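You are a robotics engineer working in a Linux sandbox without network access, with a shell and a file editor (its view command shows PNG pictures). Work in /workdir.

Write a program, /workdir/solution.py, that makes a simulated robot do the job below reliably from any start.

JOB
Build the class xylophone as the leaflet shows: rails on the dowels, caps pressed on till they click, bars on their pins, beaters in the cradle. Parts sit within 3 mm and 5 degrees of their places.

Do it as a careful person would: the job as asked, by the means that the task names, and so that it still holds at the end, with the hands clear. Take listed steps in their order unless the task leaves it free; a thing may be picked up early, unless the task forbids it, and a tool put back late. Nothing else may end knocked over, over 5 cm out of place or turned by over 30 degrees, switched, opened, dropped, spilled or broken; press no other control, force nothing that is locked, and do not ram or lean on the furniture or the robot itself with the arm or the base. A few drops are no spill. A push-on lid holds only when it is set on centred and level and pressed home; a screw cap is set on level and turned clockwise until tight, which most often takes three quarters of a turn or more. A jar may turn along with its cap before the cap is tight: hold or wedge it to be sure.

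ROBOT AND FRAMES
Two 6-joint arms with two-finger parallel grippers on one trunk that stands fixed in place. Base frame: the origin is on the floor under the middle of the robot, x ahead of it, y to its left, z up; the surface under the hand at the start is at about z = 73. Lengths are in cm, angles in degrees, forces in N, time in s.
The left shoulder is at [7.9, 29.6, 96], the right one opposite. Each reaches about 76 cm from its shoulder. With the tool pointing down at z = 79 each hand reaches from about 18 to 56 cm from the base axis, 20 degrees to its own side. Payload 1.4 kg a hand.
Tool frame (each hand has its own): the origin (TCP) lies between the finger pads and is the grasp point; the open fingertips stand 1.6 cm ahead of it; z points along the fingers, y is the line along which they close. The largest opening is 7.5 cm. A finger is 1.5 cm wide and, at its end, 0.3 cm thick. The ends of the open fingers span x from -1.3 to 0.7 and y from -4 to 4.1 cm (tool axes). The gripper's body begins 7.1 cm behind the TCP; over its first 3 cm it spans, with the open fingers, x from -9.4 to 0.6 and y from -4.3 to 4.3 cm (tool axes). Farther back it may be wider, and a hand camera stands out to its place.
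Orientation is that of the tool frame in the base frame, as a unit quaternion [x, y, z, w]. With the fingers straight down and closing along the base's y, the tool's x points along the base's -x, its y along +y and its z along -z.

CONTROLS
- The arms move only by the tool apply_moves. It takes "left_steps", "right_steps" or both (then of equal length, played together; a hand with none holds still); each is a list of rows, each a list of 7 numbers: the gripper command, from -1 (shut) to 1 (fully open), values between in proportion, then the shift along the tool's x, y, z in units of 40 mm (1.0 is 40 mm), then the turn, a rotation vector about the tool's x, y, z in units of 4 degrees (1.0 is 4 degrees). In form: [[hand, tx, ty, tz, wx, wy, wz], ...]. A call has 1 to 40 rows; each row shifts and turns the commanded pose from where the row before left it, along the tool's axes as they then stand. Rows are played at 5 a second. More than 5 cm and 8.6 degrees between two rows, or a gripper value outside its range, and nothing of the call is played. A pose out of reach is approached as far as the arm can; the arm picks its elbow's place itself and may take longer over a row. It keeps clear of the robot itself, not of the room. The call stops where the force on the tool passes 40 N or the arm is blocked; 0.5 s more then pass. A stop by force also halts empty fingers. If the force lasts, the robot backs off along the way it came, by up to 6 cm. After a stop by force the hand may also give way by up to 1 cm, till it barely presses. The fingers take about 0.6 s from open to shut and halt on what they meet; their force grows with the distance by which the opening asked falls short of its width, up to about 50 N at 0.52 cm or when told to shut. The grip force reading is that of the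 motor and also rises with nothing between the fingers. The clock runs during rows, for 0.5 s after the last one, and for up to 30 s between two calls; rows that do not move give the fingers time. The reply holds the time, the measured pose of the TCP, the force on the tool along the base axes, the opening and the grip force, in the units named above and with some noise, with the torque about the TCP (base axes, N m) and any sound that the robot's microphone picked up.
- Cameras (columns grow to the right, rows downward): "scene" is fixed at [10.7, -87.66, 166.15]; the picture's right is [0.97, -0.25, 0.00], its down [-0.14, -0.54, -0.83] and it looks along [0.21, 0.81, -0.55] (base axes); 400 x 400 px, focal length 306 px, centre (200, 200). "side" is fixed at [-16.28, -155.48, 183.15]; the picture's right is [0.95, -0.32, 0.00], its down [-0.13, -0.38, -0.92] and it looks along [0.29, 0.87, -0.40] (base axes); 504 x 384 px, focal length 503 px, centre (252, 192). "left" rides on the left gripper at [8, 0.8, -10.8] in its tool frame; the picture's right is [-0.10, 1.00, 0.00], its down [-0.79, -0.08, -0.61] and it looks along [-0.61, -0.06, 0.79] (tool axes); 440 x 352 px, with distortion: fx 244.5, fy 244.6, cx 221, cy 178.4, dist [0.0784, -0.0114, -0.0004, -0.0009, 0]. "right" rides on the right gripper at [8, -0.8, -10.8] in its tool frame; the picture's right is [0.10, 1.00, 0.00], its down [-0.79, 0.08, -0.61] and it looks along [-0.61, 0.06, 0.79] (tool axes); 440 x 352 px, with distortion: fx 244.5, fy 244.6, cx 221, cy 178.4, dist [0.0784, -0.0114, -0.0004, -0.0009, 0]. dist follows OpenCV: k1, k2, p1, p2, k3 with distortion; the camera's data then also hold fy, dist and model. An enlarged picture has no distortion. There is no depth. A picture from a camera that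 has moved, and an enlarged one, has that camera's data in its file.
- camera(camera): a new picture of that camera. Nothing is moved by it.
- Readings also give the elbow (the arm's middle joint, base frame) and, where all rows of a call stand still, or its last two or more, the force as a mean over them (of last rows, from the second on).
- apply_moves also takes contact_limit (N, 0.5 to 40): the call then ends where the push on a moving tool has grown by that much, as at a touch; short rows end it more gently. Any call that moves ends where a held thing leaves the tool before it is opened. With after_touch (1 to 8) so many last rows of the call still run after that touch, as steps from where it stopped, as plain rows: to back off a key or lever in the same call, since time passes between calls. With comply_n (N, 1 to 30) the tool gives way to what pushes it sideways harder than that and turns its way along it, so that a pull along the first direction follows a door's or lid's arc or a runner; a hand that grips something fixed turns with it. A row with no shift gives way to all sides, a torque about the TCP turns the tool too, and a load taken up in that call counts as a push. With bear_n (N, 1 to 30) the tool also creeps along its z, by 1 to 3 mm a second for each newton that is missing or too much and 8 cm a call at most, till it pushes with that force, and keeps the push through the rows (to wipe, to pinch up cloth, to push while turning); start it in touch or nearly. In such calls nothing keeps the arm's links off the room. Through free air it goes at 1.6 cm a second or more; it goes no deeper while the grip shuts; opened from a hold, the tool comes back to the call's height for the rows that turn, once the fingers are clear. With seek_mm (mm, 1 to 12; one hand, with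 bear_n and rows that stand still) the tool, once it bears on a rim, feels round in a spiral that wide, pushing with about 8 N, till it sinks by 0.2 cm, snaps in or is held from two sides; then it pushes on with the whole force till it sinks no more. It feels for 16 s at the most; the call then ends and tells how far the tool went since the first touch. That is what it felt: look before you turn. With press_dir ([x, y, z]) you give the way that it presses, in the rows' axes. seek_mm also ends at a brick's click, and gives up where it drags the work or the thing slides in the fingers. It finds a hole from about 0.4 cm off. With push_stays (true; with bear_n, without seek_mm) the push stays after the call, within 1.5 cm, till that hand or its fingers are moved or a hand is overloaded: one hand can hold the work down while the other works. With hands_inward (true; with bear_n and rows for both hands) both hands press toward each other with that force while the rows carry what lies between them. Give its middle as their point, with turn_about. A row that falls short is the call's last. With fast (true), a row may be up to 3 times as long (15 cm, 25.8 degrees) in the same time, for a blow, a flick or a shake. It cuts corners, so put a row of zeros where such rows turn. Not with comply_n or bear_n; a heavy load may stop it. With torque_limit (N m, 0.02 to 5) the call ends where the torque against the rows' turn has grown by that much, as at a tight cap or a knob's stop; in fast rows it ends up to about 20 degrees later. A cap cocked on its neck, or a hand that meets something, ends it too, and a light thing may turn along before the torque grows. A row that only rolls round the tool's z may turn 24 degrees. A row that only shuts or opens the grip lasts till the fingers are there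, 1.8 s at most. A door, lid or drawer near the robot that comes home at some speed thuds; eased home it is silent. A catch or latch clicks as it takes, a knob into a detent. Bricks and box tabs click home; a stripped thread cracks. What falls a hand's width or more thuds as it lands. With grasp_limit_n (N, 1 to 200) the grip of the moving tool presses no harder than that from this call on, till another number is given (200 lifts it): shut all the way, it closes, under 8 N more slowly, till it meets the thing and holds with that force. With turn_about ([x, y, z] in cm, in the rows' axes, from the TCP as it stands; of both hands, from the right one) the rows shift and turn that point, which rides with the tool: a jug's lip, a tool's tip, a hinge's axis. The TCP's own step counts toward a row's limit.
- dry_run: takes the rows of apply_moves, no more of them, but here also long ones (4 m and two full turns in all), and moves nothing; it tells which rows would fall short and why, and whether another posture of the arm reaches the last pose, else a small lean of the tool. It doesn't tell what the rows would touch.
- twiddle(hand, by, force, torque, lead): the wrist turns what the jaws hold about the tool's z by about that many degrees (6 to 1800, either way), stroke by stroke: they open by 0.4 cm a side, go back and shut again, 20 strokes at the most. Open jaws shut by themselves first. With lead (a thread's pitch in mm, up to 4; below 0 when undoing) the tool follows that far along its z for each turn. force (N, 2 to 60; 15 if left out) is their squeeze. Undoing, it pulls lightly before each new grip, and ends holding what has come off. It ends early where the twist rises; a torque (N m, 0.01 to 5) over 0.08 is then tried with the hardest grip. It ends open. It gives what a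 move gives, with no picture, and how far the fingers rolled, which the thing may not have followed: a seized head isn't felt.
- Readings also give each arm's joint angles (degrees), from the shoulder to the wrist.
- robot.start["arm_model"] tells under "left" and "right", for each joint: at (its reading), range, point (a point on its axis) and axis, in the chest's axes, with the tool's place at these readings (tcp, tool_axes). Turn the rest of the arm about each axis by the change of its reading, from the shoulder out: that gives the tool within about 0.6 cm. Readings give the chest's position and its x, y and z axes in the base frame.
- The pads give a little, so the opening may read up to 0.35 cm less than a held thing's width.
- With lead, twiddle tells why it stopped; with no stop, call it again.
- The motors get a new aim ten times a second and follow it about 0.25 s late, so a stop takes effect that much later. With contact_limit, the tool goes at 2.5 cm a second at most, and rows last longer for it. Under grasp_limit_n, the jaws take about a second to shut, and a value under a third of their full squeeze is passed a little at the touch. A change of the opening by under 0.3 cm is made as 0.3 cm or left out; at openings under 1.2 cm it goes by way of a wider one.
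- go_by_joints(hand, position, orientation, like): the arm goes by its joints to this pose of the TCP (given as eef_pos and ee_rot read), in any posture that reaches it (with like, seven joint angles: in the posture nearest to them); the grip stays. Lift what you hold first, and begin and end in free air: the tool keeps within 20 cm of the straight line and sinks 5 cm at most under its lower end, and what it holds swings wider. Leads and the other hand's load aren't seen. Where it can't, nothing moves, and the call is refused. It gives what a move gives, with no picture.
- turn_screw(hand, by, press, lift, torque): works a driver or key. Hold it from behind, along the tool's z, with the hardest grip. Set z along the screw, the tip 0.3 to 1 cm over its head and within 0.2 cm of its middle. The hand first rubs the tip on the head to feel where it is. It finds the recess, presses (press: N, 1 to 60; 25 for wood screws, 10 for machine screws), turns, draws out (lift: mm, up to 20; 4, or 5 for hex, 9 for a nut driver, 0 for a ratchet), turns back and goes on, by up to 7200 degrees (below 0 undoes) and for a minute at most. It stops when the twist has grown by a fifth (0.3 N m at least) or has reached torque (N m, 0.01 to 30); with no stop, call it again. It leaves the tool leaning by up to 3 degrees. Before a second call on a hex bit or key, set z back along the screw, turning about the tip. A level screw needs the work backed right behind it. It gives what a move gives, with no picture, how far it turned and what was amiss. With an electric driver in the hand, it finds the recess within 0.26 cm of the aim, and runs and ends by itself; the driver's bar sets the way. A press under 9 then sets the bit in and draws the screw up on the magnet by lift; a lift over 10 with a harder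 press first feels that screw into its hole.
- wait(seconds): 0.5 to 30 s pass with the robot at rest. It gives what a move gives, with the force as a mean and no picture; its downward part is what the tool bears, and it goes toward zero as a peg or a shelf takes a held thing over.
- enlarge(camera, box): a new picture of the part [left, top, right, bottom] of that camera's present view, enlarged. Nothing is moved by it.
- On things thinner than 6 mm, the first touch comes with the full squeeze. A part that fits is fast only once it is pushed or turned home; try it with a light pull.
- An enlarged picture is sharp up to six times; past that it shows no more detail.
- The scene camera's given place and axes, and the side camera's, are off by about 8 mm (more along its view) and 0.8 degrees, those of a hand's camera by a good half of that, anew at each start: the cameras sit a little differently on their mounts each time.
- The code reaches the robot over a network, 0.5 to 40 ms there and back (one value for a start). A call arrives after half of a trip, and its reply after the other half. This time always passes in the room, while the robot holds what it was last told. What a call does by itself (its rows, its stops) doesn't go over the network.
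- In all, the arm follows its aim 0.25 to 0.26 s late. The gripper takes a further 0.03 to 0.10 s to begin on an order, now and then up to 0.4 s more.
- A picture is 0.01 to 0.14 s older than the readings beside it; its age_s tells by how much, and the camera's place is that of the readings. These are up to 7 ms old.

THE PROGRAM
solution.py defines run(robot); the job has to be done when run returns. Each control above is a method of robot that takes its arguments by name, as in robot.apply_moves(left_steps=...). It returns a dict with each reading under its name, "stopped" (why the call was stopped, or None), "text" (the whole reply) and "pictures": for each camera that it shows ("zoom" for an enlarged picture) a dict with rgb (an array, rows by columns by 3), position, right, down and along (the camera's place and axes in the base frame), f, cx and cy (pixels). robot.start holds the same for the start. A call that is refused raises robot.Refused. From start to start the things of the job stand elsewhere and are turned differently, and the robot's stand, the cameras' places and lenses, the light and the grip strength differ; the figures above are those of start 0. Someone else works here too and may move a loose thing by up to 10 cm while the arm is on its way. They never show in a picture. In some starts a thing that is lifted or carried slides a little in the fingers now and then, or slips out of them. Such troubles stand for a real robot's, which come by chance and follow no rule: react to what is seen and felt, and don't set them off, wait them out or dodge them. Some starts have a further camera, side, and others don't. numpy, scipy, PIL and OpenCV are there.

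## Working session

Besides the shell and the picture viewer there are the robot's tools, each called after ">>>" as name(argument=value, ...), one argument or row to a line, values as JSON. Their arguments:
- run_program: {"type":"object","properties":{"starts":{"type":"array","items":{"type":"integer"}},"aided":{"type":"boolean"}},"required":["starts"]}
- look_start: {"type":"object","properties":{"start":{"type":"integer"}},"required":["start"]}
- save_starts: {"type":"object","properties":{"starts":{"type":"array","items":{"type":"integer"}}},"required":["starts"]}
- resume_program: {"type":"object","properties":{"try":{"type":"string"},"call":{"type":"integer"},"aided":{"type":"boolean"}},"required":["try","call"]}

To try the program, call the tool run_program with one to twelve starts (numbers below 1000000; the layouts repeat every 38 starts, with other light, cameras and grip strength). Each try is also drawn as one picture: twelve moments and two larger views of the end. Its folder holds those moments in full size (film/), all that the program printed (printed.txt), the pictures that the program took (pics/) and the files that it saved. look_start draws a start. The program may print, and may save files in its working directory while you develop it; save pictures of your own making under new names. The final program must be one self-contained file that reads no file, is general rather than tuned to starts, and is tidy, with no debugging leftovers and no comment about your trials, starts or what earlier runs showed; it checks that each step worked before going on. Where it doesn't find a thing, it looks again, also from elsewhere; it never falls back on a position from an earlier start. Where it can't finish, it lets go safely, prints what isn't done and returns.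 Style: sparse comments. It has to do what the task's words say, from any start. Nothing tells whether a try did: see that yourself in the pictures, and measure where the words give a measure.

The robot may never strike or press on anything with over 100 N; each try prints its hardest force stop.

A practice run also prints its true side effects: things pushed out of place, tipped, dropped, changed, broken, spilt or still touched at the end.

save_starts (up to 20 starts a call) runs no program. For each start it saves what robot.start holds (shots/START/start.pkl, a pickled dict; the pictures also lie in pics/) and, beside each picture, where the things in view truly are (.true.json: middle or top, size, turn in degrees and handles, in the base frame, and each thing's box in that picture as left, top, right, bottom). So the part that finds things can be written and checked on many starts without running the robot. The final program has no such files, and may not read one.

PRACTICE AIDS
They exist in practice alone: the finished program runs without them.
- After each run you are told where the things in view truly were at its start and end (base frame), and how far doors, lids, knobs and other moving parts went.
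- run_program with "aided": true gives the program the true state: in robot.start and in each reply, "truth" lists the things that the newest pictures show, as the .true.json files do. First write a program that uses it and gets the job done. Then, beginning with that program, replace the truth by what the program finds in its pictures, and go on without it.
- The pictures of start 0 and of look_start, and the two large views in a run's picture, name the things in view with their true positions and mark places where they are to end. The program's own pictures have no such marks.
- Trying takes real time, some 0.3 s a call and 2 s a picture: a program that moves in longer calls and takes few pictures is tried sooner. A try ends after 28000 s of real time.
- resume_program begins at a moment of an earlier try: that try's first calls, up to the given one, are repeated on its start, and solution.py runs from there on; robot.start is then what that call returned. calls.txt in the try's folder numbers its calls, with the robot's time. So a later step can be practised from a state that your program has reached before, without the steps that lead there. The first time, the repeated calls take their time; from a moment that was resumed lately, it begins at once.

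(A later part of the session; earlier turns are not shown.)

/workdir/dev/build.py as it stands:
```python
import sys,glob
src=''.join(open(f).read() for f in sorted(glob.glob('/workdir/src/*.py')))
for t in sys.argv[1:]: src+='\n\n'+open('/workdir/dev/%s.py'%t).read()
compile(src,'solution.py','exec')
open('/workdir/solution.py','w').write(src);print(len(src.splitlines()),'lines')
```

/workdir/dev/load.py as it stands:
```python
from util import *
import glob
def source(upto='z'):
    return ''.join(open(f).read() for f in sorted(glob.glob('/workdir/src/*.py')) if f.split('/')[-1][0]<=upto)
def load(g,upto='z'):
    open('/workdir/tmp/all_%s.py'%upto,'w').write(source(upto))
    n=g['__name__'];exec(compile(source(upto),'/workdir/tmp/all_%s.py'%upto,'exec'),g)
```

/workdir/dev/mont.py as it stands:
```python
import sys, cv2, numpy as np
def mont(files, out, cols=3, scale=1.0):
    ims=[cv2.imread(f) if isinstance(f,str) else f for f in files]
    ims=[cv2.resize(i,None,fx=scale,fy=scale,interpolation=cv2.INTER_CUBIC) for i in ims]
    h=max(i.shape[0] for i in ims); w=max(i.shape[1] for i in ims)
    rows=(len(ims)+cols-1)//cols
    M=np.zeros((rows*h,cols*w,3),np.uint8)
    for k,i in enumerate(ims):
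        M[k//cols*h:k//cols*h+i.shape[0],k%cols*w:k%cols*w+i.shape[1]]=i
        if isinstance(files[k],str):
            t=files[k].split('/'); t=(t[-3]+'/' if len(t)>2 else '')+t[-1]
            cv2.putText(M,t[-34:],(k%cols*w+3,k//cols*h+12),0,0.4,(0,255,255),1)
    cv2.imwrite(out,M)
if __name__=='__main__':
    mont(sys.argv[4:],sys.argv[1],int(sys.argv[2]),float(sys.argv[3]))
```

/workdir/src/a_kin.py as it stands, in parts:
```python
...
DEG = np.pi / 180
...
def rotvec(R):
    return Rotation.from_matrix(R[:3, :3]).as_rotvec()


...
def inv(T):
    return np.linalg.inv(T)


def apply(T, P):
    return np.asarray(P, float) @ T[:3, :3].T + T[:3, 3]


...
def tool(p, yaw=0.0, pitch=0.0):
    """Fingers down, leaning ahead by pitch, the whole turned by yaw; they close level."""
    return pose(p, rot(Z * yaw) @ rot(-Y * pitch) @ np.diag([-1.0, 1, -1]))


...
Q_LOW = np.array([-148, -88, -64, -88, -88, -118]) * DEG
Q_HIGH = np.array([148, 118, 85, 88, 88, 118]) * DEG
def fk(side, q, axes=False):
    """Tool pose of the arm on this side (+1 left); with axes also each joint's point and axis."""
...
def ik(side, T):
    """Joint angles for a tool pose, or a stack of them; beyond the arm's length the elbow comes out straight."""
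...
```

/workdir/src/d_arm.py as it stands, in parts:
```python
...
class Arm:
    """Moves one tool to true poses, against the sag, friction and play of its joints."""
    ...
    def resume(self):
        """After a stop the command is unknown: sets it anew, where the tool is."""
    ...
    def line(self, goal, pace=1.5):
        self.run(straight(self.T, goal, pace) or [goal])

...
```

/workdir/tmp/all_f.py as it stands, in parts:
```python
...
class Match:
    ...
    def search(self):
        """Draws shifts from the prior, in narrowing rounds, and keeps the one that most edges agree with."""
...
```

```bash
cd /workdir; cat runs/013_start44/log.txt runs/013_start47/log.txt | cut -c1-400; python3 dev/mont.py tmp/a.png 1 1 runs/013_start4*/v*.jpg
```

```text
[1 4]    REPLY {"right joints allow a turn about the tool's z of": [120.0, -120.0]}
[2 6]    REPLY {"left joints allow a turn about the tool's z of": [110.0, -130.0]}
[3 6] eye 0.8515754560530681 [  7.96   0.58 -11.06]
[4 6]   reg l OK 0.85/133 [-0.    0.13  0.34] [-1.51 -0.69  0.12] sd [0.11 0.13 0.08]
[5 8]    REPLY {"left joints allow a turn about the tool's z of": [150.0, -90.0]}
[6 8]   reg l OK 0.87/267 [ 0.04 -0.01 -0.18] [ 1.11 -0.02 -0.04] sd [0.05 0.06 0.06]
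[7 12]    REPLY {"left joints allow a turn about the tool's z of": [120.0, -120.0]}
[8 14]    REPLY {"right joints allow a turn about the tool's z of": [110.0, -130.0]}
[9 14] eye 0.8279030910609858 [  8.35  -0.92 -11.77]
[10 14]   reg r OK 0.82/120 [-0.   -0.38  0.16] [-0.63 -0.46 -1.78] sd [0.12 0.16 0.09]
[11 16]    REPLY {"right joints allow a turn about the tool's z of": [80.0, -160.0]}
[12 16]   reg r OK 0.81/236 [-0.29  0.17  0.05] [-0.89 -0.62 -0.09] sd [0.06 0.07 0.07]
[12 16] PICK rail left at [25.3  4.  74.2] pitch 15 yaw 0 cost 0.6 open 4.6 to [52.16  4.   78.2 ]
[13 18]    REPLY {"left joints allow a turn about the tool's z of": [120.0, -120.0]}
[13 18]   fingers 4.59 -> 4.60
[14 21]    REPLY {"right joints allow a turn about the tool's z of": [120.0, -120.0]}
[15 25]    REPLY {"left joints allow a turn about the tool's z of": [100.0, -60.0]}
[17 25]   reg l OK 0.93/307 [0.17 0.07 0.05] [ 0.16  1.   -0.01] sd [0.02 0.06 0.05]
[17 25]   see lying rail 0.76/517 [ 0.01 -0.03  0.05] [0.07 0.08 0.08] box [-18.59  -0.03   0.05] truth-est [-0.01  0.03 -0.08] yaw -90/-89.9 tilt 0
[18 27]    REPLY {"left joints allow a turn about the tool's z of": [100.0, -60.0]}
[19 28]    REPLY {"left joints allow a turn about the tool's z of": [100.0, -60.0]}
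[19 28]      step z 78.67 [-0.06 -0.05 -0.14] [ 0.18  0.21 -0.17] F [-0.1  2.3  0. ]
[20 29]    REPLY {"left joints allow a turn about the tool's z of": [100.0, -60.0]}
[20 29]      step z 78.53 [ 0.01 -0.05  0.1 ] [0.36 0.1  0.13] F [-1.1  0.8  2.5]
[21 29]    REPLY {'left hand out of reach, approached as far as the arm can': "row 1 (row 1: the arm would meet the robot's body; short by 0.6 cm and 1.0 degrees)", "left joints allow a turn about the tool's z of": [100.0, -60.0]}
[0 0]    REPLY {'head pan, tilt': [-6.7, 60.7]}
[1 3]    REPLY {"right joints allow a turn about the tool's z of": [120.0, -120.0], 'head pan, tilt': [-6.7, 60.7]}
[2 5]    REPLY {"left joints allow a turn about the tool's z of": [140.0, -110.0], 'head pan, tilt': [-6.7, 60.7]}
[3 5] eye 0.9012875536480687 [  7.63   1.19 -10.48]
[4 5]   reg l OK 0.88/163 [0.   0.18 0.14] [-0.59 -0.38 -1.29] sd [0.07 0.11 0.09]
[5 7]    REPLY {"left joints allow a turn about the tool's z of": [170.0, -70.0], 'head pan, tilt': [-6.7, 60.7]}
[6 7]   reg l OK 0.84/256 [ 0.25 -0.01  0.04] [ 0.74 -0.04 -0.14] sd [0.05 0.07 0.07]
[7 11]    REPLY {"left joints allow a turn about the tool's z of": [120.0, -120.0], 'head pan, tilt': [-6.7, 60.7]}
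[8 14]    REPLY {"right joints allow a turn about the tool's z of": [140.0, -110.0], 'head pan, tilt': [-6.7, 60.7]}
[9 14] eye 0.8392124692370796 [  8.19  -0.51 -10.88]
[10 14]   reg r OK 0.89/183 [ 0.1  -0.28  0.3 ] [-0.54 -1.66  6.57] sd [0.07 0.08 0.09]
[11 16]    REPLY {"right joints allow a turn about the tool's z of": [80.0, -160.0], 'head pan, tilt': [-6.7, 60.7]}
[12 16]   reg r OK 0.84/254 [1.2  0.24 0.04] [-0.47  0.12 -0.04] sd [0.05 0.07 0.07]
[12 16] PICK rail right at [30.3 -6.  74.2] pitch 25 yaw 0 cost 1.4 open 4.6 to [57.16 -6.   78.2 ]
[13 18]    REPLY {"right joints allow a turn about the tool's z of": [80.0, -160.0], 'head pan, tilt': [-6.7, 60.7]}
[13 18]   fingers 4.59 -> 4.60
[14 20]    REPLY {"right joints allow a turn about the tool's z of": [70.0, -180.0], 'head pan, tilt': [-6.7, 60.7]}
[16 20]   reg r OK 0.89/407 [ 0.07 -0.23  0.05] [-0.18  0.68  0.02] sd [0.02 0.06 0.04]
[16 20]   see lying rail 0.85/584 [0.   0.   0.02] [-0.11  0.14 -0.07] box [-18.6    0.     0.02] truth-est [-0.   -0.01 -0.05] yaw -90/-90.1 tilt 0
[17 22]    REPLY {'right hand out of reach, approached as far as the arm can': "row 4 (row 4: the arm would meet the robot's body; short by 0.3 cm and 0.0 degrees)", "right joints allow a turn about the tool's z of": [70.0, -170.0], 'head pan, tilt': [-6.7, 60.7]}
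[18 22]    REPLY {'head pan, tilt': [-6.7, 60.7]}
```

View /workdir/tmp/a.png

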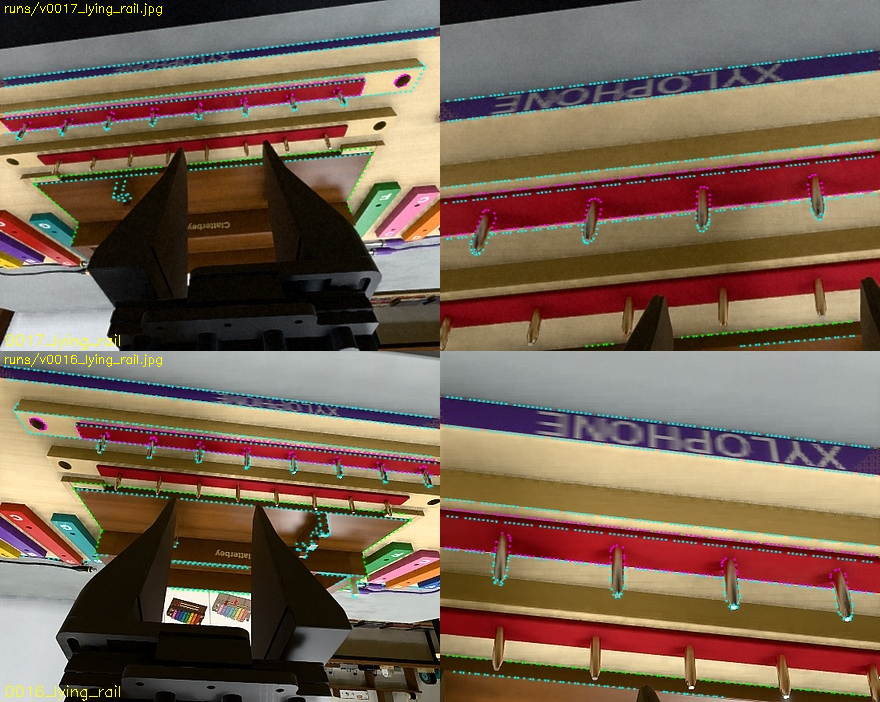

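```bash
cd /workdir; python3 dev/mont.py tmp/a.png 2 2 runs/013_start44/film/11*.png runs/013_start47/film/11*.png shots/0/pics/000_side.png shots/13/pics/000_side.png
cat > dev/x4.py <<'E'
import pickle,re
def run(robot):
    a=Arm(robot,'right');b=Arm(robot,'left');b.line(tool([26,47,95],40*DEG,10*DEG),3);a.line(tool([34,-20,95],0,10*DEG),3);a.aim=a.aim;a.resume()
    cur=fk(-1,a.aim);rng=np.random.default_rng(0);R=[];shown=0
    while len(R)<450:
        x,y,yaw,pit=rng.uniform(16,38),rng.uniform(-55,15),rng.choice([0,0,rng.uniform(-100,130)])*DEG,rng.uniform(-20,45)*DEG
        Ts=[tool([x,y,z],yaw,pit) for z in np.arange(92,73,-.5)];q=ik(-1,np.array(Ts))
        ok=np.minimum(q-Q_LOW,Q_HIGH-q).min(-1)>0
        Ts=[T for T,o in zip(Ts,ok) if o]
        if len(Ts)<8 or not ok[-1]: continue
        rows=[];c=cur
        for T in Ts:
            D=inv(c)@T;c=T;rows.append([1.,*(D[:3,3]/4).tolist(),*(rotvec(D)/DEG/4).tolist()])
        t=robot.dry_run(right_steps=rows)['text'];R.append((Ts,t))
        if 'short' in t and shown<3: print(t[:300]);shown+=1
    pickle.dump(R,open('dry.pkl','wb'))
E
python3 dev/build.py x4
```

```text
1111 lines
```

>>> run_program(
  starts=[44,47],
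  aided=true,
)

```text
start 44: the program ran to its end; ended at 8 s after 453 calls; force stops 0; side effects: none; picture: runs/014_start44/film.png
truly, at the start (base frame, cm): pinned felt rail middle [25.3, 4.0, 75.7], turned -90.0 degrees; pinned felt rail middle [29.3, 4.0, 75.7], turned -90.0 degrees; red note bar middle [46.7, -21.6, 74.7], turned -90.0 degrees; orange note bar middle [46.7, 34.5, 74.7], turned -90.0 degrees; yellow note bar middle [46.7, -31.4, 74.7], turned -90.0 degrees; green note bar middle [46.7, 24.7, 74.7], turned -90.0 degrees; teal note bar middle [46.7, -16.7, 74.7], turned -90.0 degrees; blue note bar middle [46.7, 39.4, 74.7], turned -90.0 degrees; purple note bar middle [46.7, -26.5, 74.7], turned -90.0 degrees; pink note bar middle [46.7, 29.6, 74.7], turned -90.0 degrees; xylophone beater middle [44.9, 44.2, 76.1], turned 91.0 degrees; xylophone beater middle [44.8, -36.2, 76.1], turned 91.0 degrees; black dowel cap middle [24.0, 29.8, 75.0], turned 171.0 degrees; black dowel cap middle [29.7, 26.1, 75.0], turned 5.0 degrees; black dowel cap middle [23.4, -16.3, 75.0], turned 7.0 degrees; black dowel cap middle [33.6, -30.4, 75.0], turned 11.0 degrees
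truly, at the end (base frame, cm): pinned felt rail middle [25.3, 4.0, 75.7], turned -90.0 degrees; pinned felt rail middle [29.3, 4.0, 75.7], turned -90.0 degrees; red note bar middle [46.7, -21.6, 74.7], turned -90.0 degrees; orange note bar middle [46.7, 34.5, 74.7], turned -90.0 degrees; yellow note bar middle [46.7, -31.4, 74.7], turned -90.0 degrees; green note bar middle [46.7, 24.7, 74.7], turned -90.0 degrees; teal note bar middle [46.7, -16.7, 74.7], turned -90.0 degrees; blue note bar middle [46.7, 39.4, 74.7], turned -90.0 degrees; purple note bar middle [46.7, -26.5, 74.7], turned -90.0 degrees; pink note bar middle [46.7, 29.6, 74.7], turned -90.0 degrees; xylophone beater middle [44.9, 44.2, 76.1], turned 91.0 degrees; xylophone beater middle [44.8, -36.2, 76.1], turned 91.0 degrees; black dowel cap middle [24.0, 29.8, 75.0], turned 171.0 degrees; black dowel cap middle [29.7, 26.1, 75.0], turned 5.0 degrees; black dowel cap middle [33.6, -30.4, 75.0], turned 11.0 degrees; xylophone work board middle [39.6, 4.0, 74.8], turned -90.0 degrees
right hand would fall short: row 23, 24, 25, 26, 27, 28, 29, 30, 31, 32, 33, 34, 35, 36, 37, 38 (row 23: the arm would meet the robot's body; short by 0.7 cm and 0.0 degrees; no clear posture reaches the last pose from here; it does with the tool turned by [0.0, 15.0, 0.0] degrees about the base axe
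right hand would fall short: row 1, 2, 3, 4, 5, 6, 7, 8, 9, 10, 11, 12, 13, 14, 15, 16, 17, 18, 19, 20, 21, 22, 23, 24, 25, 26, 27, 28, 29, 30, 31, 32, 33, 34, 35, 36, 37, 38 (row 1: the arm would meet the robot's body; short by 1.4 cm and 1.0 degrees; no clear posture reaches the last pose from her
right hand would fall short: row 17, 18, 19, 20, 21, 22, 23, 24, 25, 26, 27, 28, 29, 30, 31, 32, 33, 34, 35, 36, 37, 38 (row 17: the arm would meet the robot's body; short by 0.6 cm and 0.0 degrees; another posture of the arm reaches the last pose)

start 47: the program ran to its end; ended at 15 s after 453 calls; force stops 0; side effects: none; picture: runs/014_start47/film.png
truly, at the start (base frame, cm): pinned felt rail middle [30.3, -6.0, 75.7], turned -90.0 degrees; pinned felt rail middle [34.3, -6.0, 75.7], turned -90.0 degrees; red note bar middle [51.7, -31.6, 74.7], turned -90.0 degrees; orange note bar middle [51.7, 24.5, 74.7], turned -90.0 degrees; yellow note bar middle [51.7, -41.4, 74.7], turned -90.0 degrees; green note bar middle [51.7, 14.7, 74.7], turned -90.0 degrees; teal note bar middle [51.7, -26.7, 74.7], turned -90.0 degrees; blue note bar middle [51.7, 29.4, 74.7], turned -90.0 degrees; purple note bar middle [51.7, -36.5, 74.7], turned -90.0 degrees; pink note bar middle [51.7, 19.6, 74.7], turned -90.0 degrees; xylophone beater middle [49.9, 34.2, 76.1], turned 91.0 degrees; xylophone beater middle [49.8, -46.2, 76.1], turned 91.0 degrees; black dowel cap middle [41.6, 29.9, 75.0], turned -52.0 degrees; black dowel cap middle [42.4, 20.0, 75.0], turned -72.0 degrees; black dowel cap middle [40.4, -34.6, 75.0], turned -43.0 degrees; black dowel cap middle [35.0, -41.8, 75.0], turned 180.0 degrees
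truly, at the end (base frame, cm): pinned felt rail middle [30.3, -6.0, 75.7], turned -90.0 degrees; pinned felt rail middle [34.3, -6.0, 75.7], turned -90.0 degrees; red note bar middle [51.7, -31.6, 74.7], turned -90.0 degrees; orange note bar middle [51.7, 24.5, 74.7], turned -90.0 degrees; yellow note bar middle [51.7, -41.4, 74.7], turned -90.0 degrees; green note bar middle [51.7, 14.7, 74.7], turned -90.0 degrees; teal note bar middle [51.7, -26.7, 74.7], turned -90.0 degrees; blue note bar middle [51.7, 29.4, 74.7], turned -90.0 degrees; purple note bar middle [51.7, -36.5, 74.7], turned -90.0 degrees; pink note bar middle [51.7, 19.6, 74.7], turned -90.0 degrees; xylophone beater middle [49.9, 34.2, 76.1], turned 91.0 degrees; xylophone beater middle [49.8, -46.2, 76.1], turned 91.0 degrees; black dowel cap middle [41.6, 29.9, 75.0], turned -52.0 degrees; black dowel cap middle [42.4, 20.0, 75.0], turned -72.0 degrees; black dowel cap middle [40.4, -34.6, 75.0], turned -43.0 degrees; black dowel cap middle [35.0, -41.8, 75.0], turned 180.0 degrees
right hand would fall short: row 23, 24, 25, 26, 27, 28, 29, 30, 31, 32, 33, 34, 35, 36, 37, 38 (row 23: the arm would meet the robot's body; short by 0.6 cm and 0.0 degrees; no clear posture reaches the last pose from here; it does with the tool turned by [0.0, 15.0, 0.0] degrees about the base axe
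right hand would fall short: row 1, 2, 3, 4, 5, 6, 7, 8, 9, 10, 11, 12, 13, 14, 15, 16, 17, 18, 19, 20, 21, 22, 23, 24, 25, 26, 27, 28, 29, 30, 31, 32, 33, 34, 35, 36, 37, 38 (row 1: the arm would meet the robot's body; short by 1.5 cm and 1.0 degrees; no clear posture reaches the last pose from her
right hand would fall short: row 17, 18, 19, 20, 21, 22, 23, 24, 25, 26, 27, 28, 29, 30, 31, 32, 33, 34, 35, 36, 37, 38 (row 17: the arm would meet the robot's body; short by 0.6 cm and 0.0 degrees; another posture of the arm reaches the last pose)
```

View /workdir/tmp/a.png

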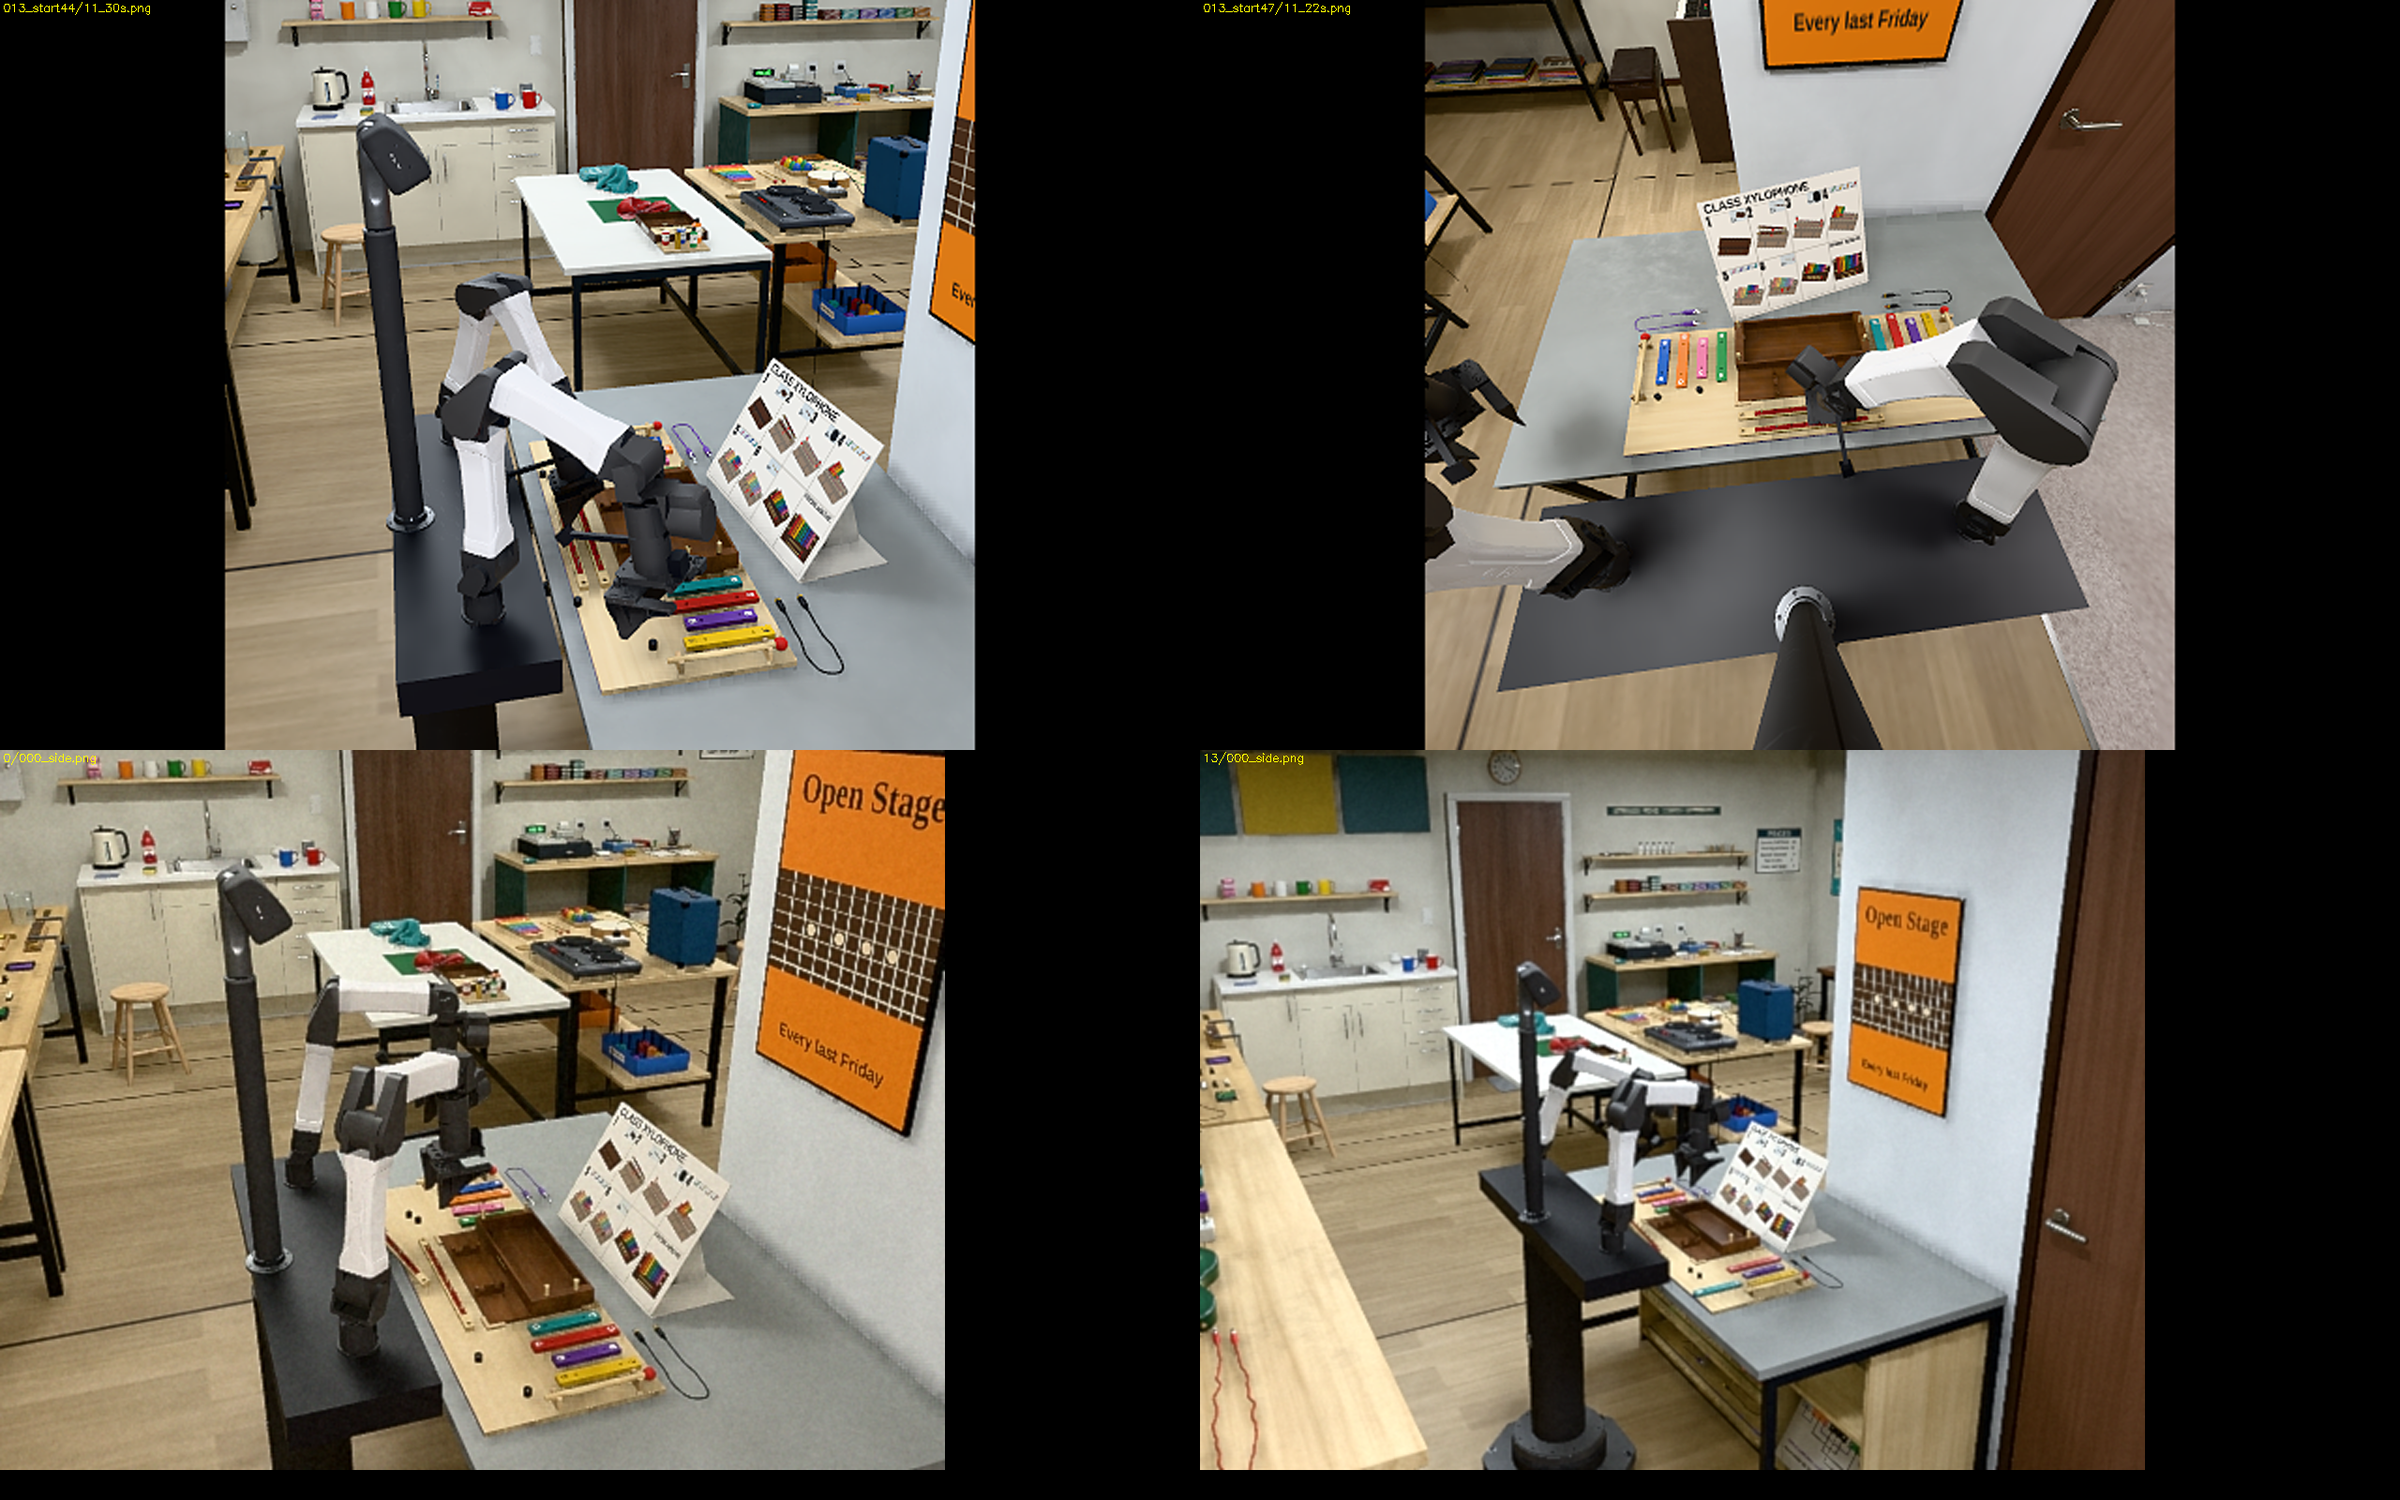

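```bash
cd /workdir; cat > dev/t22.py <<'E'
from load import *
load(globals(),'a')
import re
R=pickle.load(open('runs/014_start44/dry.pkl','rb'));T=[];B=[];why={}
for Ts,t in R:
    m=re.search(r'short: row ([\d, ]+) \(row \d+: ([^;]*)',t);bad=set(map(int,m.group(1).split(','))) if m else set()
    if m: why[m.group(2)]=why.get(m.group(2),0)+1
    first=min(bad) if bad else 99
    for i,P in enumerate(Ts):
        if i+1<=first: T.append(P);B.append(i+1==first)
print(why);T=np.array(T);B=np.array(B);pickle.dump((T,B),open('tmp/keep.pkl','wb'))
im=np.full((700,1500,3),255,np.uint8);C=T[:,:3,3]+T[:,:3,:3]@[8,-.8,-10.8]
for sel,col,r in((~B,(0,160,0),1),(B,(0,0,255),3)):
  for c in C[sel]:
    if abs(c[1]+30)>12: cv2.circle(im,(int(c[0]*20),int((105-c[2])*20)),r,col,-1)
    if c[2]>89: cv2.circle(im,(int(700+(c[1]+60)*10),int(600-c[0]*20)),r,col,-1)
for x in range(0,35,5): cv2.putText(im,str(x),(x*20,690),0,.5,(0,0,0));cv2.putText(im,str(105-x),(0,x*20),0,.5,(0,0,0));cv2.putText(im,str(x),(700,600-x*20),0,.5,(0,0,0))
for y in range(-60,20,10): cv2.putText(im,str(y),(700+(y+60)*10,650),0,.5,(0,0,0))
cv2.imwrite('tmp/a.png',im)
E
python3 dev/t22.py
```

```text
{"the arm would meet the robot's body": 182}
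```

View /workdir/tmp/a.png

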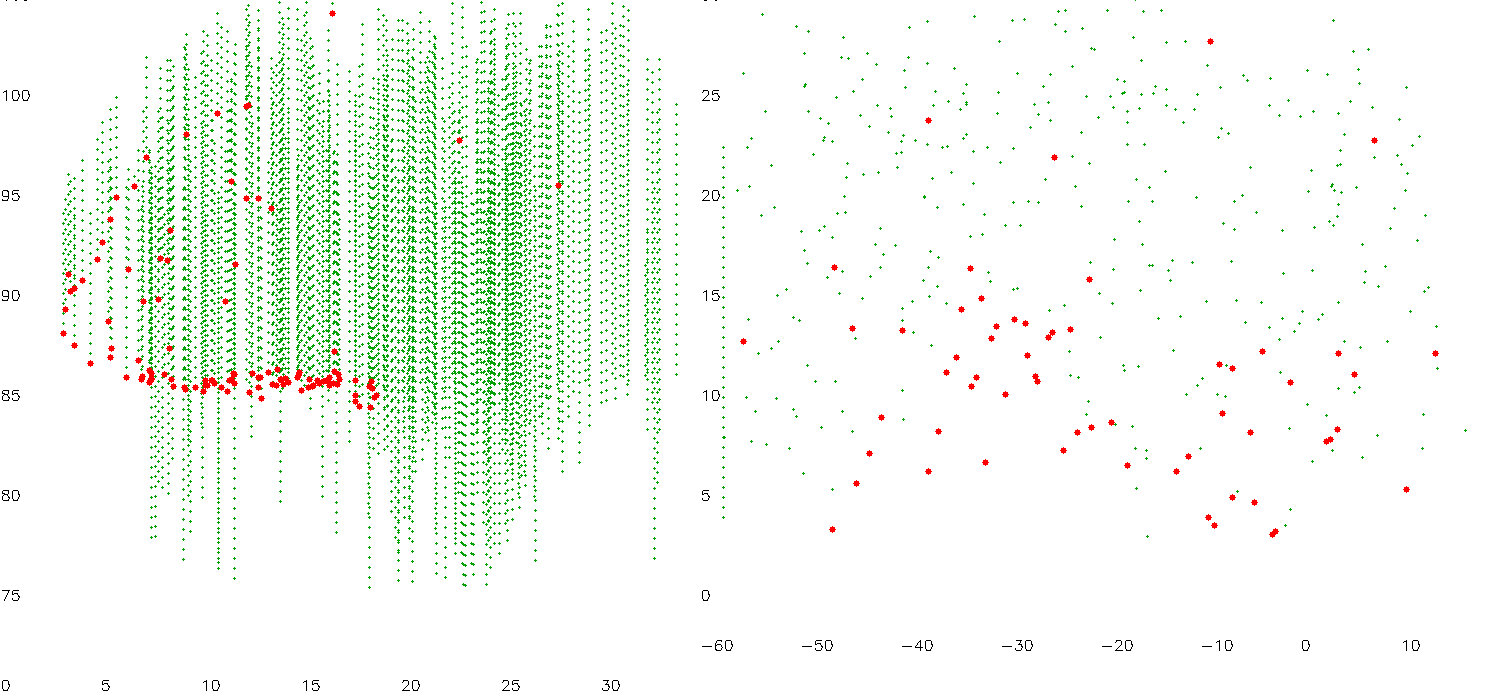

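```bash
cd /workdir; cat > dev/t23.py <<'E'
from load import *
load(globals(),'a')
import re
def room(T):
    out=[]
    for p,r in (((8,-.8,-10.8),3.8),):
        c=T[...,:3,3]+T[...,:3,:3]@p
        d=np.stack([c[...,0]-15,np.abs(c[...,1])-45,c[...,2]-82.3],-1)
        out.append(np.linalg.norm(np.maximum(d,0),axis=-1)-r)
        out.append(np.hypot(c[...,0]-6,c[...,1]+30)-10)
    return np.array(out)
for run in ('44','47'):
  R=pickle.load(open('runs/014_start%s/dry.pkl'%run,'rb'));g=[];n1=0
  for Ts,t in R:
    m=re.search(r'short: row ([\d, ]+) \(row \d+: ([^;]*)',t);bad=set(map(int,m.group(1).split(','))) if m else set()
    first=min(bad) if bad else 99;Ts=np.array(Ts);r=room(Ts)
    if first<99:
        T=Ts[first-1];v=r[:,first-1]
        if v.min()>0 and run=='44' and first>1: print(first,len(bad),len(Ts),T[:3,3].round(1),'pitch %.0f yaw %.0f'%(np.arcsin(-T[2,0])/DEG,np.arctan2(-T[0,1],T[1,1])/DEG),v.round(1),apply(T,(8,-.8,-10.8)).round(1),(ik(-1,T)/DEG).round())
        if v.min()>0 and first==1: n1+=1;print('   first',len(bad),len(Ts),T[:3,3].round(1),'pitch %.0f yaw %.0f'%(np.arcsin(-T[2,0])/DEG,np.arctan2(-T[0,1],T[1,1])/DEG),v.round(1),apply(T,(8,-.8,-10.8)).round(1)) if run=='44' else 0
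    if first>1: g.append(r[:,:first-1].min(1))
  g=np.array(g);print(n1,np.sort(g[:,0])[:60:3].round(1),np.sort(g[:,1])[:12].round(1))
E
python3 dev/t23.py
```

```text
23 16 38 [ 30.  -36.1  81. ] pitch 33 yaw -0 [0.4 3.4] [ 17.4 -36.9  85.7] [-18.  -7.  68.  -3. -10. -15.]
17 22 38 [ 30.2 -11.9  84. ] pitch 45 yaw -0 [ 0.4 10.5] [ 17.  -12.7  86. ] [49. -1. 58. -0. 32. 39.]
23 16 38 [19.  -4.5 81. ] pitch 0 yaw 21 [ 5.7 12.6] [11.8 -8.1 91.8] [58. 22. 29. 38.  0. 37.]
2 37 38 [ 17.1 -26.7  91.5] pitch -14 yaw -54 [17.8  0.3] [ 13.5 -23.  103.9] [-12. -19.  49.  70.  -9.  41.]
15 24 38 [ 21.9 -17.3  85. ] pitch 41 yaw 2 [1.9 1.8] [  8.8 -18.5  88. ] [ 56. -28.  71.  21.  32.  47.]
13 26 38 [16.9 -3.8 86. ] pitch 27 yaw -0 [ 5.9 15.5] [ 4.9 -4.6 92. ] [74.  5. 38. 40. 26. 73.]
12 27 38 [16.4 -1.9 86.5] pitch 40 yaw -0 [ 3.4 17.4] [ 3.3 -2.7 89.5] [84.  8. 36. 41. 40. 82.]
20 19 38 [17.5  3.9 82.5] pitch 8 yaw -0 [ 6.  23.2] [ 8.   3.1 92.1] [68. 27. 16. 44.  7. 68.]
11 28 38 [ 19.7 -27.3  87. ] pitch 16 yaw 109 [11.8  9.4] [ 24.  -37.2  95.1] [   9.  -26.   58.   60.  -16. -101.]
21 18 38 [17.4 -4.2 82. ] pitch 6 yaw -0 [ 5.9 15.1] [ 8.4 -5.  92. ] [61. 15. 35. 37.  5. 61.]
21 18 38 [ 18.8 -49.9  82. ] pitch 36 yaw -84 [0.2 2.8] [ 16.6 -37.2  85.9] [-48. -13.  70.   2.  20.  30.]
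11 28 38 [ 18.  -14.5  87. ] pitch 12 yaw -55 [ 9.8 13.9] [11.6 -6.8 95.9] [ 50. -11.  49.  55.  11. 105.]
19 20 38 [26.6  1.9 83. ] pitch 39 yaw 39 [ 0.6 15.6] [16.9 -6.8 86.3] [61. 14. 43. -4. 14. 18.]
17 22 38 [17.9 -5.4 84. ] pitch 32 yaw -0 [ 2.8 13.8] [ 5.4 -6.2 88.9] [74.  4. 45. 31. 31. 72.]
11 28 38 [16.9 -5.2 87. ] pitch 34 yaw 31 [5.4 7.6] [  6.4 -12.4  91.5] [ 74. -10.  52.  22.  22.  38.]
13 26 38 [18.8 -4.2 86. ] pitch 36 yaw -36 [ 3.9 22.7] [ 7.9  2.6 90. ] [ 75.  18.  24.  63.  33. 115.]
11 28 38 [ 16.5 -43.6  87. ] pitch 16 yaw -0 [9.  4.4] [  5.8 -44.4  95.1] [-53. -22.  57.  46. -13. -52.]
11 28 38 [ 19.3 -13.7  87. ] pitch 0 yaw 60 [11.7  3.4] [ 16.  -21.1  97.8] [52.  2. 39. 49. -0. -8.]
13 26 38 [ 16.4 -14.4  86. ] pitch 43 yaw -0 [2.2 5.1] [  3.2 -15.2  88.3] [ 82. -20.  63.  40.  43.  79.]
23 16 38 [ 23.8 -18.   81. ] pitch 31 yaw -48 [ 0.1 12.5] [14.9 -9.4 86.2] [46.  3. 54. 35. 30. 95.]
23 16 38 [ 19.7 -14.6  81. ] pitch 29 yaw -0 [0.4 4.7] [  7.5 -15.4  86.5] [ 59. -10.  67.  17.  25.  55.]
20 19 38 [ 18.4 -11.3  82.5] pitch 20 yaw -5 [3.8 8.9] [  7.2 -11.1  89.9] [60. -3. 54. 30. 18. 63.]
23 16 38 [ 22.3 -39.   81. ] pitch 25 yaw -0 [1.3 0.7] [ 10.5 -39.8  87.4] [-34. -17.  72.  14. -14. -32.]
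21 18 38 [20.3 13.  82. ] pitch 35 yaw -0 [ 0.2 32.3] [ 7.6 12.2 86.3] [79. 42. -5. 45. 34. 77.]
21 18 38 [ 24.4 -15.4  82. ] pitch 35 yaw -0 [0.2 4.9] [ 11.7 -16.2  86.3] [49. -9. 66.  9. 26. 44.]
29 10 38 [ 27.  -42.2  78. ] pitch 17 yaw -0 [0.  6.5] [ 16.2 -43.   85.9] [-31.   9.  57.  10.  -9. -30.]
23 16 38 [ 25.5 -19.1  81. ] pitch 31 yaw -0 [0.1 2.3] [ 13.1 -19.9  86.2] [ 36. -10.  69.   6.  18.  32.]
28 11 38 [30.5 -6.9 78.5] pitch 23 yaw -0 [ 1.  15.7] [18.8 -7.7 85.2] [47. 22. 37. 14. 17. 44.]
11 28 38 [ 16.1 -42.2  87. ] pitch 5 yaw -0 [11.   3.1] [  7.3 -43.   97.1] [-43. -17.  54.  50.  -3. -43.]
13 26 38 [16.6 -8.4 86. ] pitch 32 yaw -0 [ 4.9 10.9] [ 4.1 -9.2 91. ] [75. -6. 49. 38. 31. 73.]
20 19 38 [ 19.3 -48.9  82.5] pitch 38 yaw -0 [2.2 9.7] [  6.3 -49.7  86.1] [-71.  -6.  61.  20. -35. -66.]
20 19 38 [ 31.8 -27.1  82.5] pitch 40 yaw -0 [1.1 2.9] [ 18.7 -27.9  85.5] [  9. -13.  72. -10.   6.   7.]
37 2 38 [ 26.3 -32.2  74. ] pitch 1 yaw -0 [0.1 2.5] [ 18.2 -33.   84.7] [-5. 23. 52. 14. -0. -5.]
4 28 31 [19.4 14.4 87. ] pitch -1 yaw 111 [13.8 31.1] [23.   7.5 98. ] [ 77.  62. -53.  83.   1. -35.]
2 36 38 [ 16.7 -42.4  91.5] pitch -19 yaw 78 [18.3  9.6] [ 16.6 -46.5 104.3] [-13. -31.  57.  63.  19. -91.]
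31 8 38 [ 28.4 -41.6  77. ] pitch 16 yaw -0 [0.2 7.1] [ 17.8 -42.4  85.2] [-28.  14.  54.   9.  -7. -27.]
23 16 38 [30.7 -1.3 81. ] pitch 36 yaw -25 [ 0.8 25.7] [18.7  3.4 85.1] [59. 30. 18. 37. 35. 82.]
11 28 38 [ 16.  -10.8  87. ] pitch -4 yaw -31 [12.2 12.5] [ 9.3 -7.7 98.3] [48. -5. 46. 50. -4. 79.]
12 27 38 [16.5 -8.9 86.5] pitch 36 yaw -5 [ 4.5 11.6] [ 3.7 -8.5 90.6] [79. -5. 48. 43. 36. 83.]
2 37 38 [ 17.9 -23.6  91.5] pitch 35 yaw -33 [9.6 2.7] [  6.7 -17.3  95.7] [ 55. -36.  55.  69.  35.  88.]
17 22 38 [26.8 -8.  84. ] pitch 43 yaw -15 [ 0.4 15.8] [13.9 -5.4 86.5] [62.  9. 43. 25. 41. 72.]
22 17 38 [27.5 -3.  81.5] pitch 33 yaw -0 [ 0.  17.6] [14.9 -3.8 86.1] [59. 17. 37. 17. 28. 55.]
11 28 38 [18.1 12.9 87. ] pitch 17 yaw 53 [ 9.  24.4] [12.3  3.8 95.1] [75. 36. -9. 47.  6. 20.]
18 21 38 [17.5  3.9 83.5] pitch 6 yaw -4 [ 7.4 23.8] [ 8.5  3.7 93.5] [67. 27. 14. 47.  5. 71.]
12 27 38 [ 16.4 -45.9  86.5] pitch 37 yaw -0 [4.5 6.9] [  3.5 -46.7  90.4] [-76. -22.  61.  41. -35. -73.]
23 16 38 [31.1 -1.  81. ] pitch 33 yaw -0 [ 1.  20.8] [18.5 -1.8 85.7] [56. 24. 28. 17. 27. 51.]
25 14 38 [23.6 -6.6 80. ] pitch 26 yaw -0 [ 0.2 13.3] [11.7 -7.4 86.3] [58. 12. 46. 18. 22. 56.]
11 28 38 [16.2 -0.1 87. ] pitch -13 yaw -0 [13.2 19.5] [10.9 -0.9 99.3] [ 59.  25.  14.  59. -11.  58.]
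27 12 38 [ 27.9 -12.3  79. ] pitch 21 yaw -0 [0.3 9.9] [ 16.5 -13.1  86.1] [42. 12. 49. 12. 14. 40.]
19 20 38 [20.5 12.7 83. ] pitch 34 yaw -21 [ 1.5 36.6] [ 8.5 16.5 87.6] [ 78.  49. -21.  68.  33. 101.]
22 17 38 [26.   0.3 81.5] pitch 32 yaw -0 [ 0.3 20.4] [13.4 -0.5 86.4] [64. 22. 30. 23. 29. 60.]
22 17 38 [31.4  2.2 81.5] pitch 36 yaw -0 [ 1.1 23.9] [18.6  1.4 85.6] [59. 28. 21. 20. 30. 54.]
11 28 38 [ 17.9 -33.6  87. ] pitch -2 yaw 48 [12.   2.3] [ 13.5 -39.8  98.1] [  1. -21.  58.  55.   2. -47.]
24 15 38 [28.6 -0.8 80.5] pitch 29 yaw -0 [ 0.1 20.2] [16.3 -1.6 86. ] [58. 24. 29. 21. 25. 54.]
26 13 38 [24.2  6.8 79.5] pitch 23 yaw -0 [ 0.2 26.6] [12.6  6.  86.3] [67. 36. 10. 34. 21. 65.]
7 28 34 [16.7 14.3 87. ] pitch -17 yaw -0 [13.6 34. ] [12.3 13.5 99.7] [ 66.  58. -41.  81. -16.  65.]
18 21 38 [ 29.8 -16.4  83.5] pitch 41 yaw -11 [0.7 8.6] [ 16.7 -14.8  86.4] [43. -4. 60.  7. 32. 45.]
11 28 38 [16.8 -3.  87. ] pitch -18 yaw -0 [13.6 17. ] [12.4 -3.8 99.7] [ 53.  23.  17.  60. -14.  52.]
18 21 38 [31.8  9.9 83.5] pitch 43 yaw -0 [ 1.3 31. ] [18.6  9.1 85.9] [66. 38.  2. 29. 39. 59.]
24 15 38 [29.   8.4 80.5] pitch 30 yaw -4 [ 0.1 30. ] [16.7  8.6 85.8] [64. 40.  1. 37. 28. 66.]
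13 26 38 [16.7 -5.9 86. ] pitch 23 yaw -0 [ 6.8 13.3] [ 5.1 -6.7 92.9] [71.  1. 42. 40. 21. 69.]
21 18 38 [22.5 -4.2 82. ] pitch 30 yaw 58 [1.6 8.4] [ 16.7 -15.1  87.4] [57.  5. 52.  3. -0. -1.]
27 12 38 [ 23.  -28.5  79. ] pitch 22 yaw 107 [ 8.9 13. ] [ 27.1 -39.2  86. ] [  -2.    0.   63.   35.  -21. -110.]
25 14 38 [24.9  9.5 80. ] pitch 26 yaw -0 [ 0.  29.4] [12.9  8.7 86.1] [69. 40.  2. 37. 24. 66.]
18 21 38 [ 16.1 -49.6  83.5] pitch -6 yaw 56 [12.8 16.6] [ 12.9 -55.7  95.1] [ -47.   -5.   56.   38.    6. -103.]
17 22 38 [21.5  8.5 84. ] pitch 44 yaw -0 [ 0.2 27.8] [ 8.2  7.7 86.3] [80. 32. 11. 38. 43. 76.]
25 14 38 [ 19.3 -38.8  80. ] pitch 13 yaw -0 [2.6 0.1] [  9.  -39.6  88.7] [-33. -12.  69.  21.  -7. -32.]
19 20 38 [26.1 -1.3 83. ] pitch 40 yaw -0 [ 0.  18.8] [13.  -2.1 86.1] [66. 16. 36. 19. 36. 60.]
21 18 38 [ 31.5 -41.2  82. ] pitch 38 yaw -0 [1.1 7.4] [ 18.6 -42.   85.6] [-31.  -3.  64.  -4. -18. -25.]
11 28 38 [16.2 -1.6 87. ] pitch 35 yaw -0 [ 5.2 17.7] [ 3.4 -2.4 91.3] [82.  8. 33. 43. 35. 80.]
25 14 38 [ 28.5 -17.9  80. ] pitch 26 yaw -0 [0.3 5.5] [ 16.5 -18.7  86.1] [32.  2. 60.  6. 14. 30.]
20 19 38 [20.1  7.  82.5] pitch 38 yaw -0 [ 0.1 26.2] [ 7.1  6.2 86.2] [79. 30. 15. 36. 37. 76.]
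14 25 38 [17.  -0.7 85.5] pitch 44 yaw -0 [ 1.6 18.6] [ 3.7 -1.5 87.7] [85. 13. 35. 38. 44. 83.]
12 27 38 [16.6 11.4 86.5] pitch 19 yaw -0 [ 7.9 30.6] [ 5.5 10.6 94. ] [77. 36. -8. 57. 19. 77.]
31 8 38 [26.5  7.3 77. ] pitch 12 yaw -0 [ 0.1 28. ] [16.4  6.5 85.9] [60. 45. -0. 39. 10. 60.]
16 23 38 [ 19.7 -38.3  84.5] pitch 5 yaw 41 [8.5 6.6] [ 13.6 -44.8  94.6] [-22. -15.  59.  44.  -4. -63.]
22 17 38 [ 29.  -30.3  81.5] pitch 33 yaw -0 [0.3 0.4] [ 16.4 -31.1  86.2] [ -1. -14.  72.  -1.  -1.  -1.]
23 16 38 [ 22.1 -16.7  81. ] pitch -1 yaw 84 [8.2 7. ] [ 22.1 -24.6  91.9] [ 47.   9.  48.  34.   0. -37.]
22 17 38 [19.2  2.  81.5] pitch 30 yaw -0 [ 0.9 21.2] [ 6.9  1.2 87. ] [75. 22. 28. 31. 28. 72.]
16 23 38 [17.8 -0.2 84.5] pitch 44 yaw -0 [ 0.7 19.1] [ 4.5 -1.  86.8] [83. 15. 35. 35. 43. 81.]
19 20 38 [ 30.3 -40.9  83. ] pitch 39 yaw -0 [0.8 6.2] [ 17.3 -41.7  86.3] [-32.  -9.  66.  -2. -20. -26.]
31 8 38 [ 27.  -20.2  77. ] pitch 12 yaw -0 [0.2 4.1] [ 16.9 -21.   85.9] [24. 12. 56. 11.  5. 24.]
11 28 38 [ 16.7 -41.1  87. ] pitch -2 yaw -0 [12.   2.3] [  9.1 -41.9  98.1] [-35. -11.  51.  52.   1. -35.]
25 14 38 [ 29.8 -14.9  80. ] pitch 27 yaw -0 [0.8 8.5] [ 17.8 -15.7  86. ] [37.  7. 54.  7. 16. 34.]
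11 28 38 [ 18.2 -36.6  87. ] pitch -19 yaw -77 [13.8  1. ] [ 16.6 -33.   99.8] [-48.   2.  46.  59.  -9.  28.]
34 5 38 [ 28.6 -28.6  75.5] pitch 11 yaw -0 [0.5 2.7] [ 18.7 -29.4  84.6] [ 3. 16. 56.  7.  1.  3.]
11 28 38 [ 16.3 -18.1  87. ] pitch -3 yaw -0 [12.1  1.5] [  8.9 -18.9  98.2] [ 37. -10.  50.  52.  -2.  37.]
18 21 38 [ 18.4 -15.5  83.5] pitch 36 yaw -0 [1.5 3.7] [  5.6 -16.3  87.6] [ 67. -20.  68.  26.  33.  62.]
32 7 38 [29.2 -5.7 76.5] pitch 16 yaw -0 [ 0.4 16.6] [18.5 -6.5 84.6] [47. 28. 32. 18. 12. 46.]
19 20 38 [25.7 -5.2 83. ] pitch -18 yaw 110 [14.8 20.4] [27.9 -9.  95.7] [ 64.  35.   9.  58.  13. -45.]
20 19 38 [ 18.1 -47.6  82.5] pitch 33 yaw -7 [1.3 6.8] [  5.5 -46.7  87.1] [-68. -12.  65.  19. -29. -56.]
33 6 38 [26.1 -9.9 76. ] pitch 7 yaw -0 [ 0.1 12.1] [ 16.9 -10.7  85.8] [42. 26. 39. 21.  5. 42.]
35 3 37 [26.7 12.8 74.5] pitch 4 yaw 2 [ 0.  33.4] [18.  11.7 84.7] [ 61.  62. -27.  52.   4.  59.]
18 21 38 [28.1 -5.5 83.5] pitch 41 yaw -0 [ 0.3 15.3] [15.  -6.3 86.4] [59.  9. 45. 12. 34. 52.]
16 23 38 [20.2 13.9 84.5] pitch 30 yaw 40 [ 3.8 25.9] [11.3  5.5 89.9] [75. 33.  5. 27. 17. 32.]
0 [-3.8 -1.2 -0.5 -0.2 -0.2 -0.1 -0.   0.   0.   0.1  0.1  0.2  0.2  0.2  0.3  0.3  0.3  0.4  0.4  0.4] [-4.5 -3.7 -3.5 -2.9 -2.5 -2.5 -1.9 -1.8 -1.7 -1.2 -1.  -0.8]
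0 [-3.8 -1.2 -0.7 -0.2 -0.2 -0.1 -0.   0.   0.1  0.1  0.1  0.2  0.2  0.2  0.2  0.3  0.3  0.3  0.4  0.4] [-4.5 -3.7 -3.5 -2.9 -2.5 -2.5 -1.9 -1.8 -1.7 -1.2 -1.  -0.8]
```

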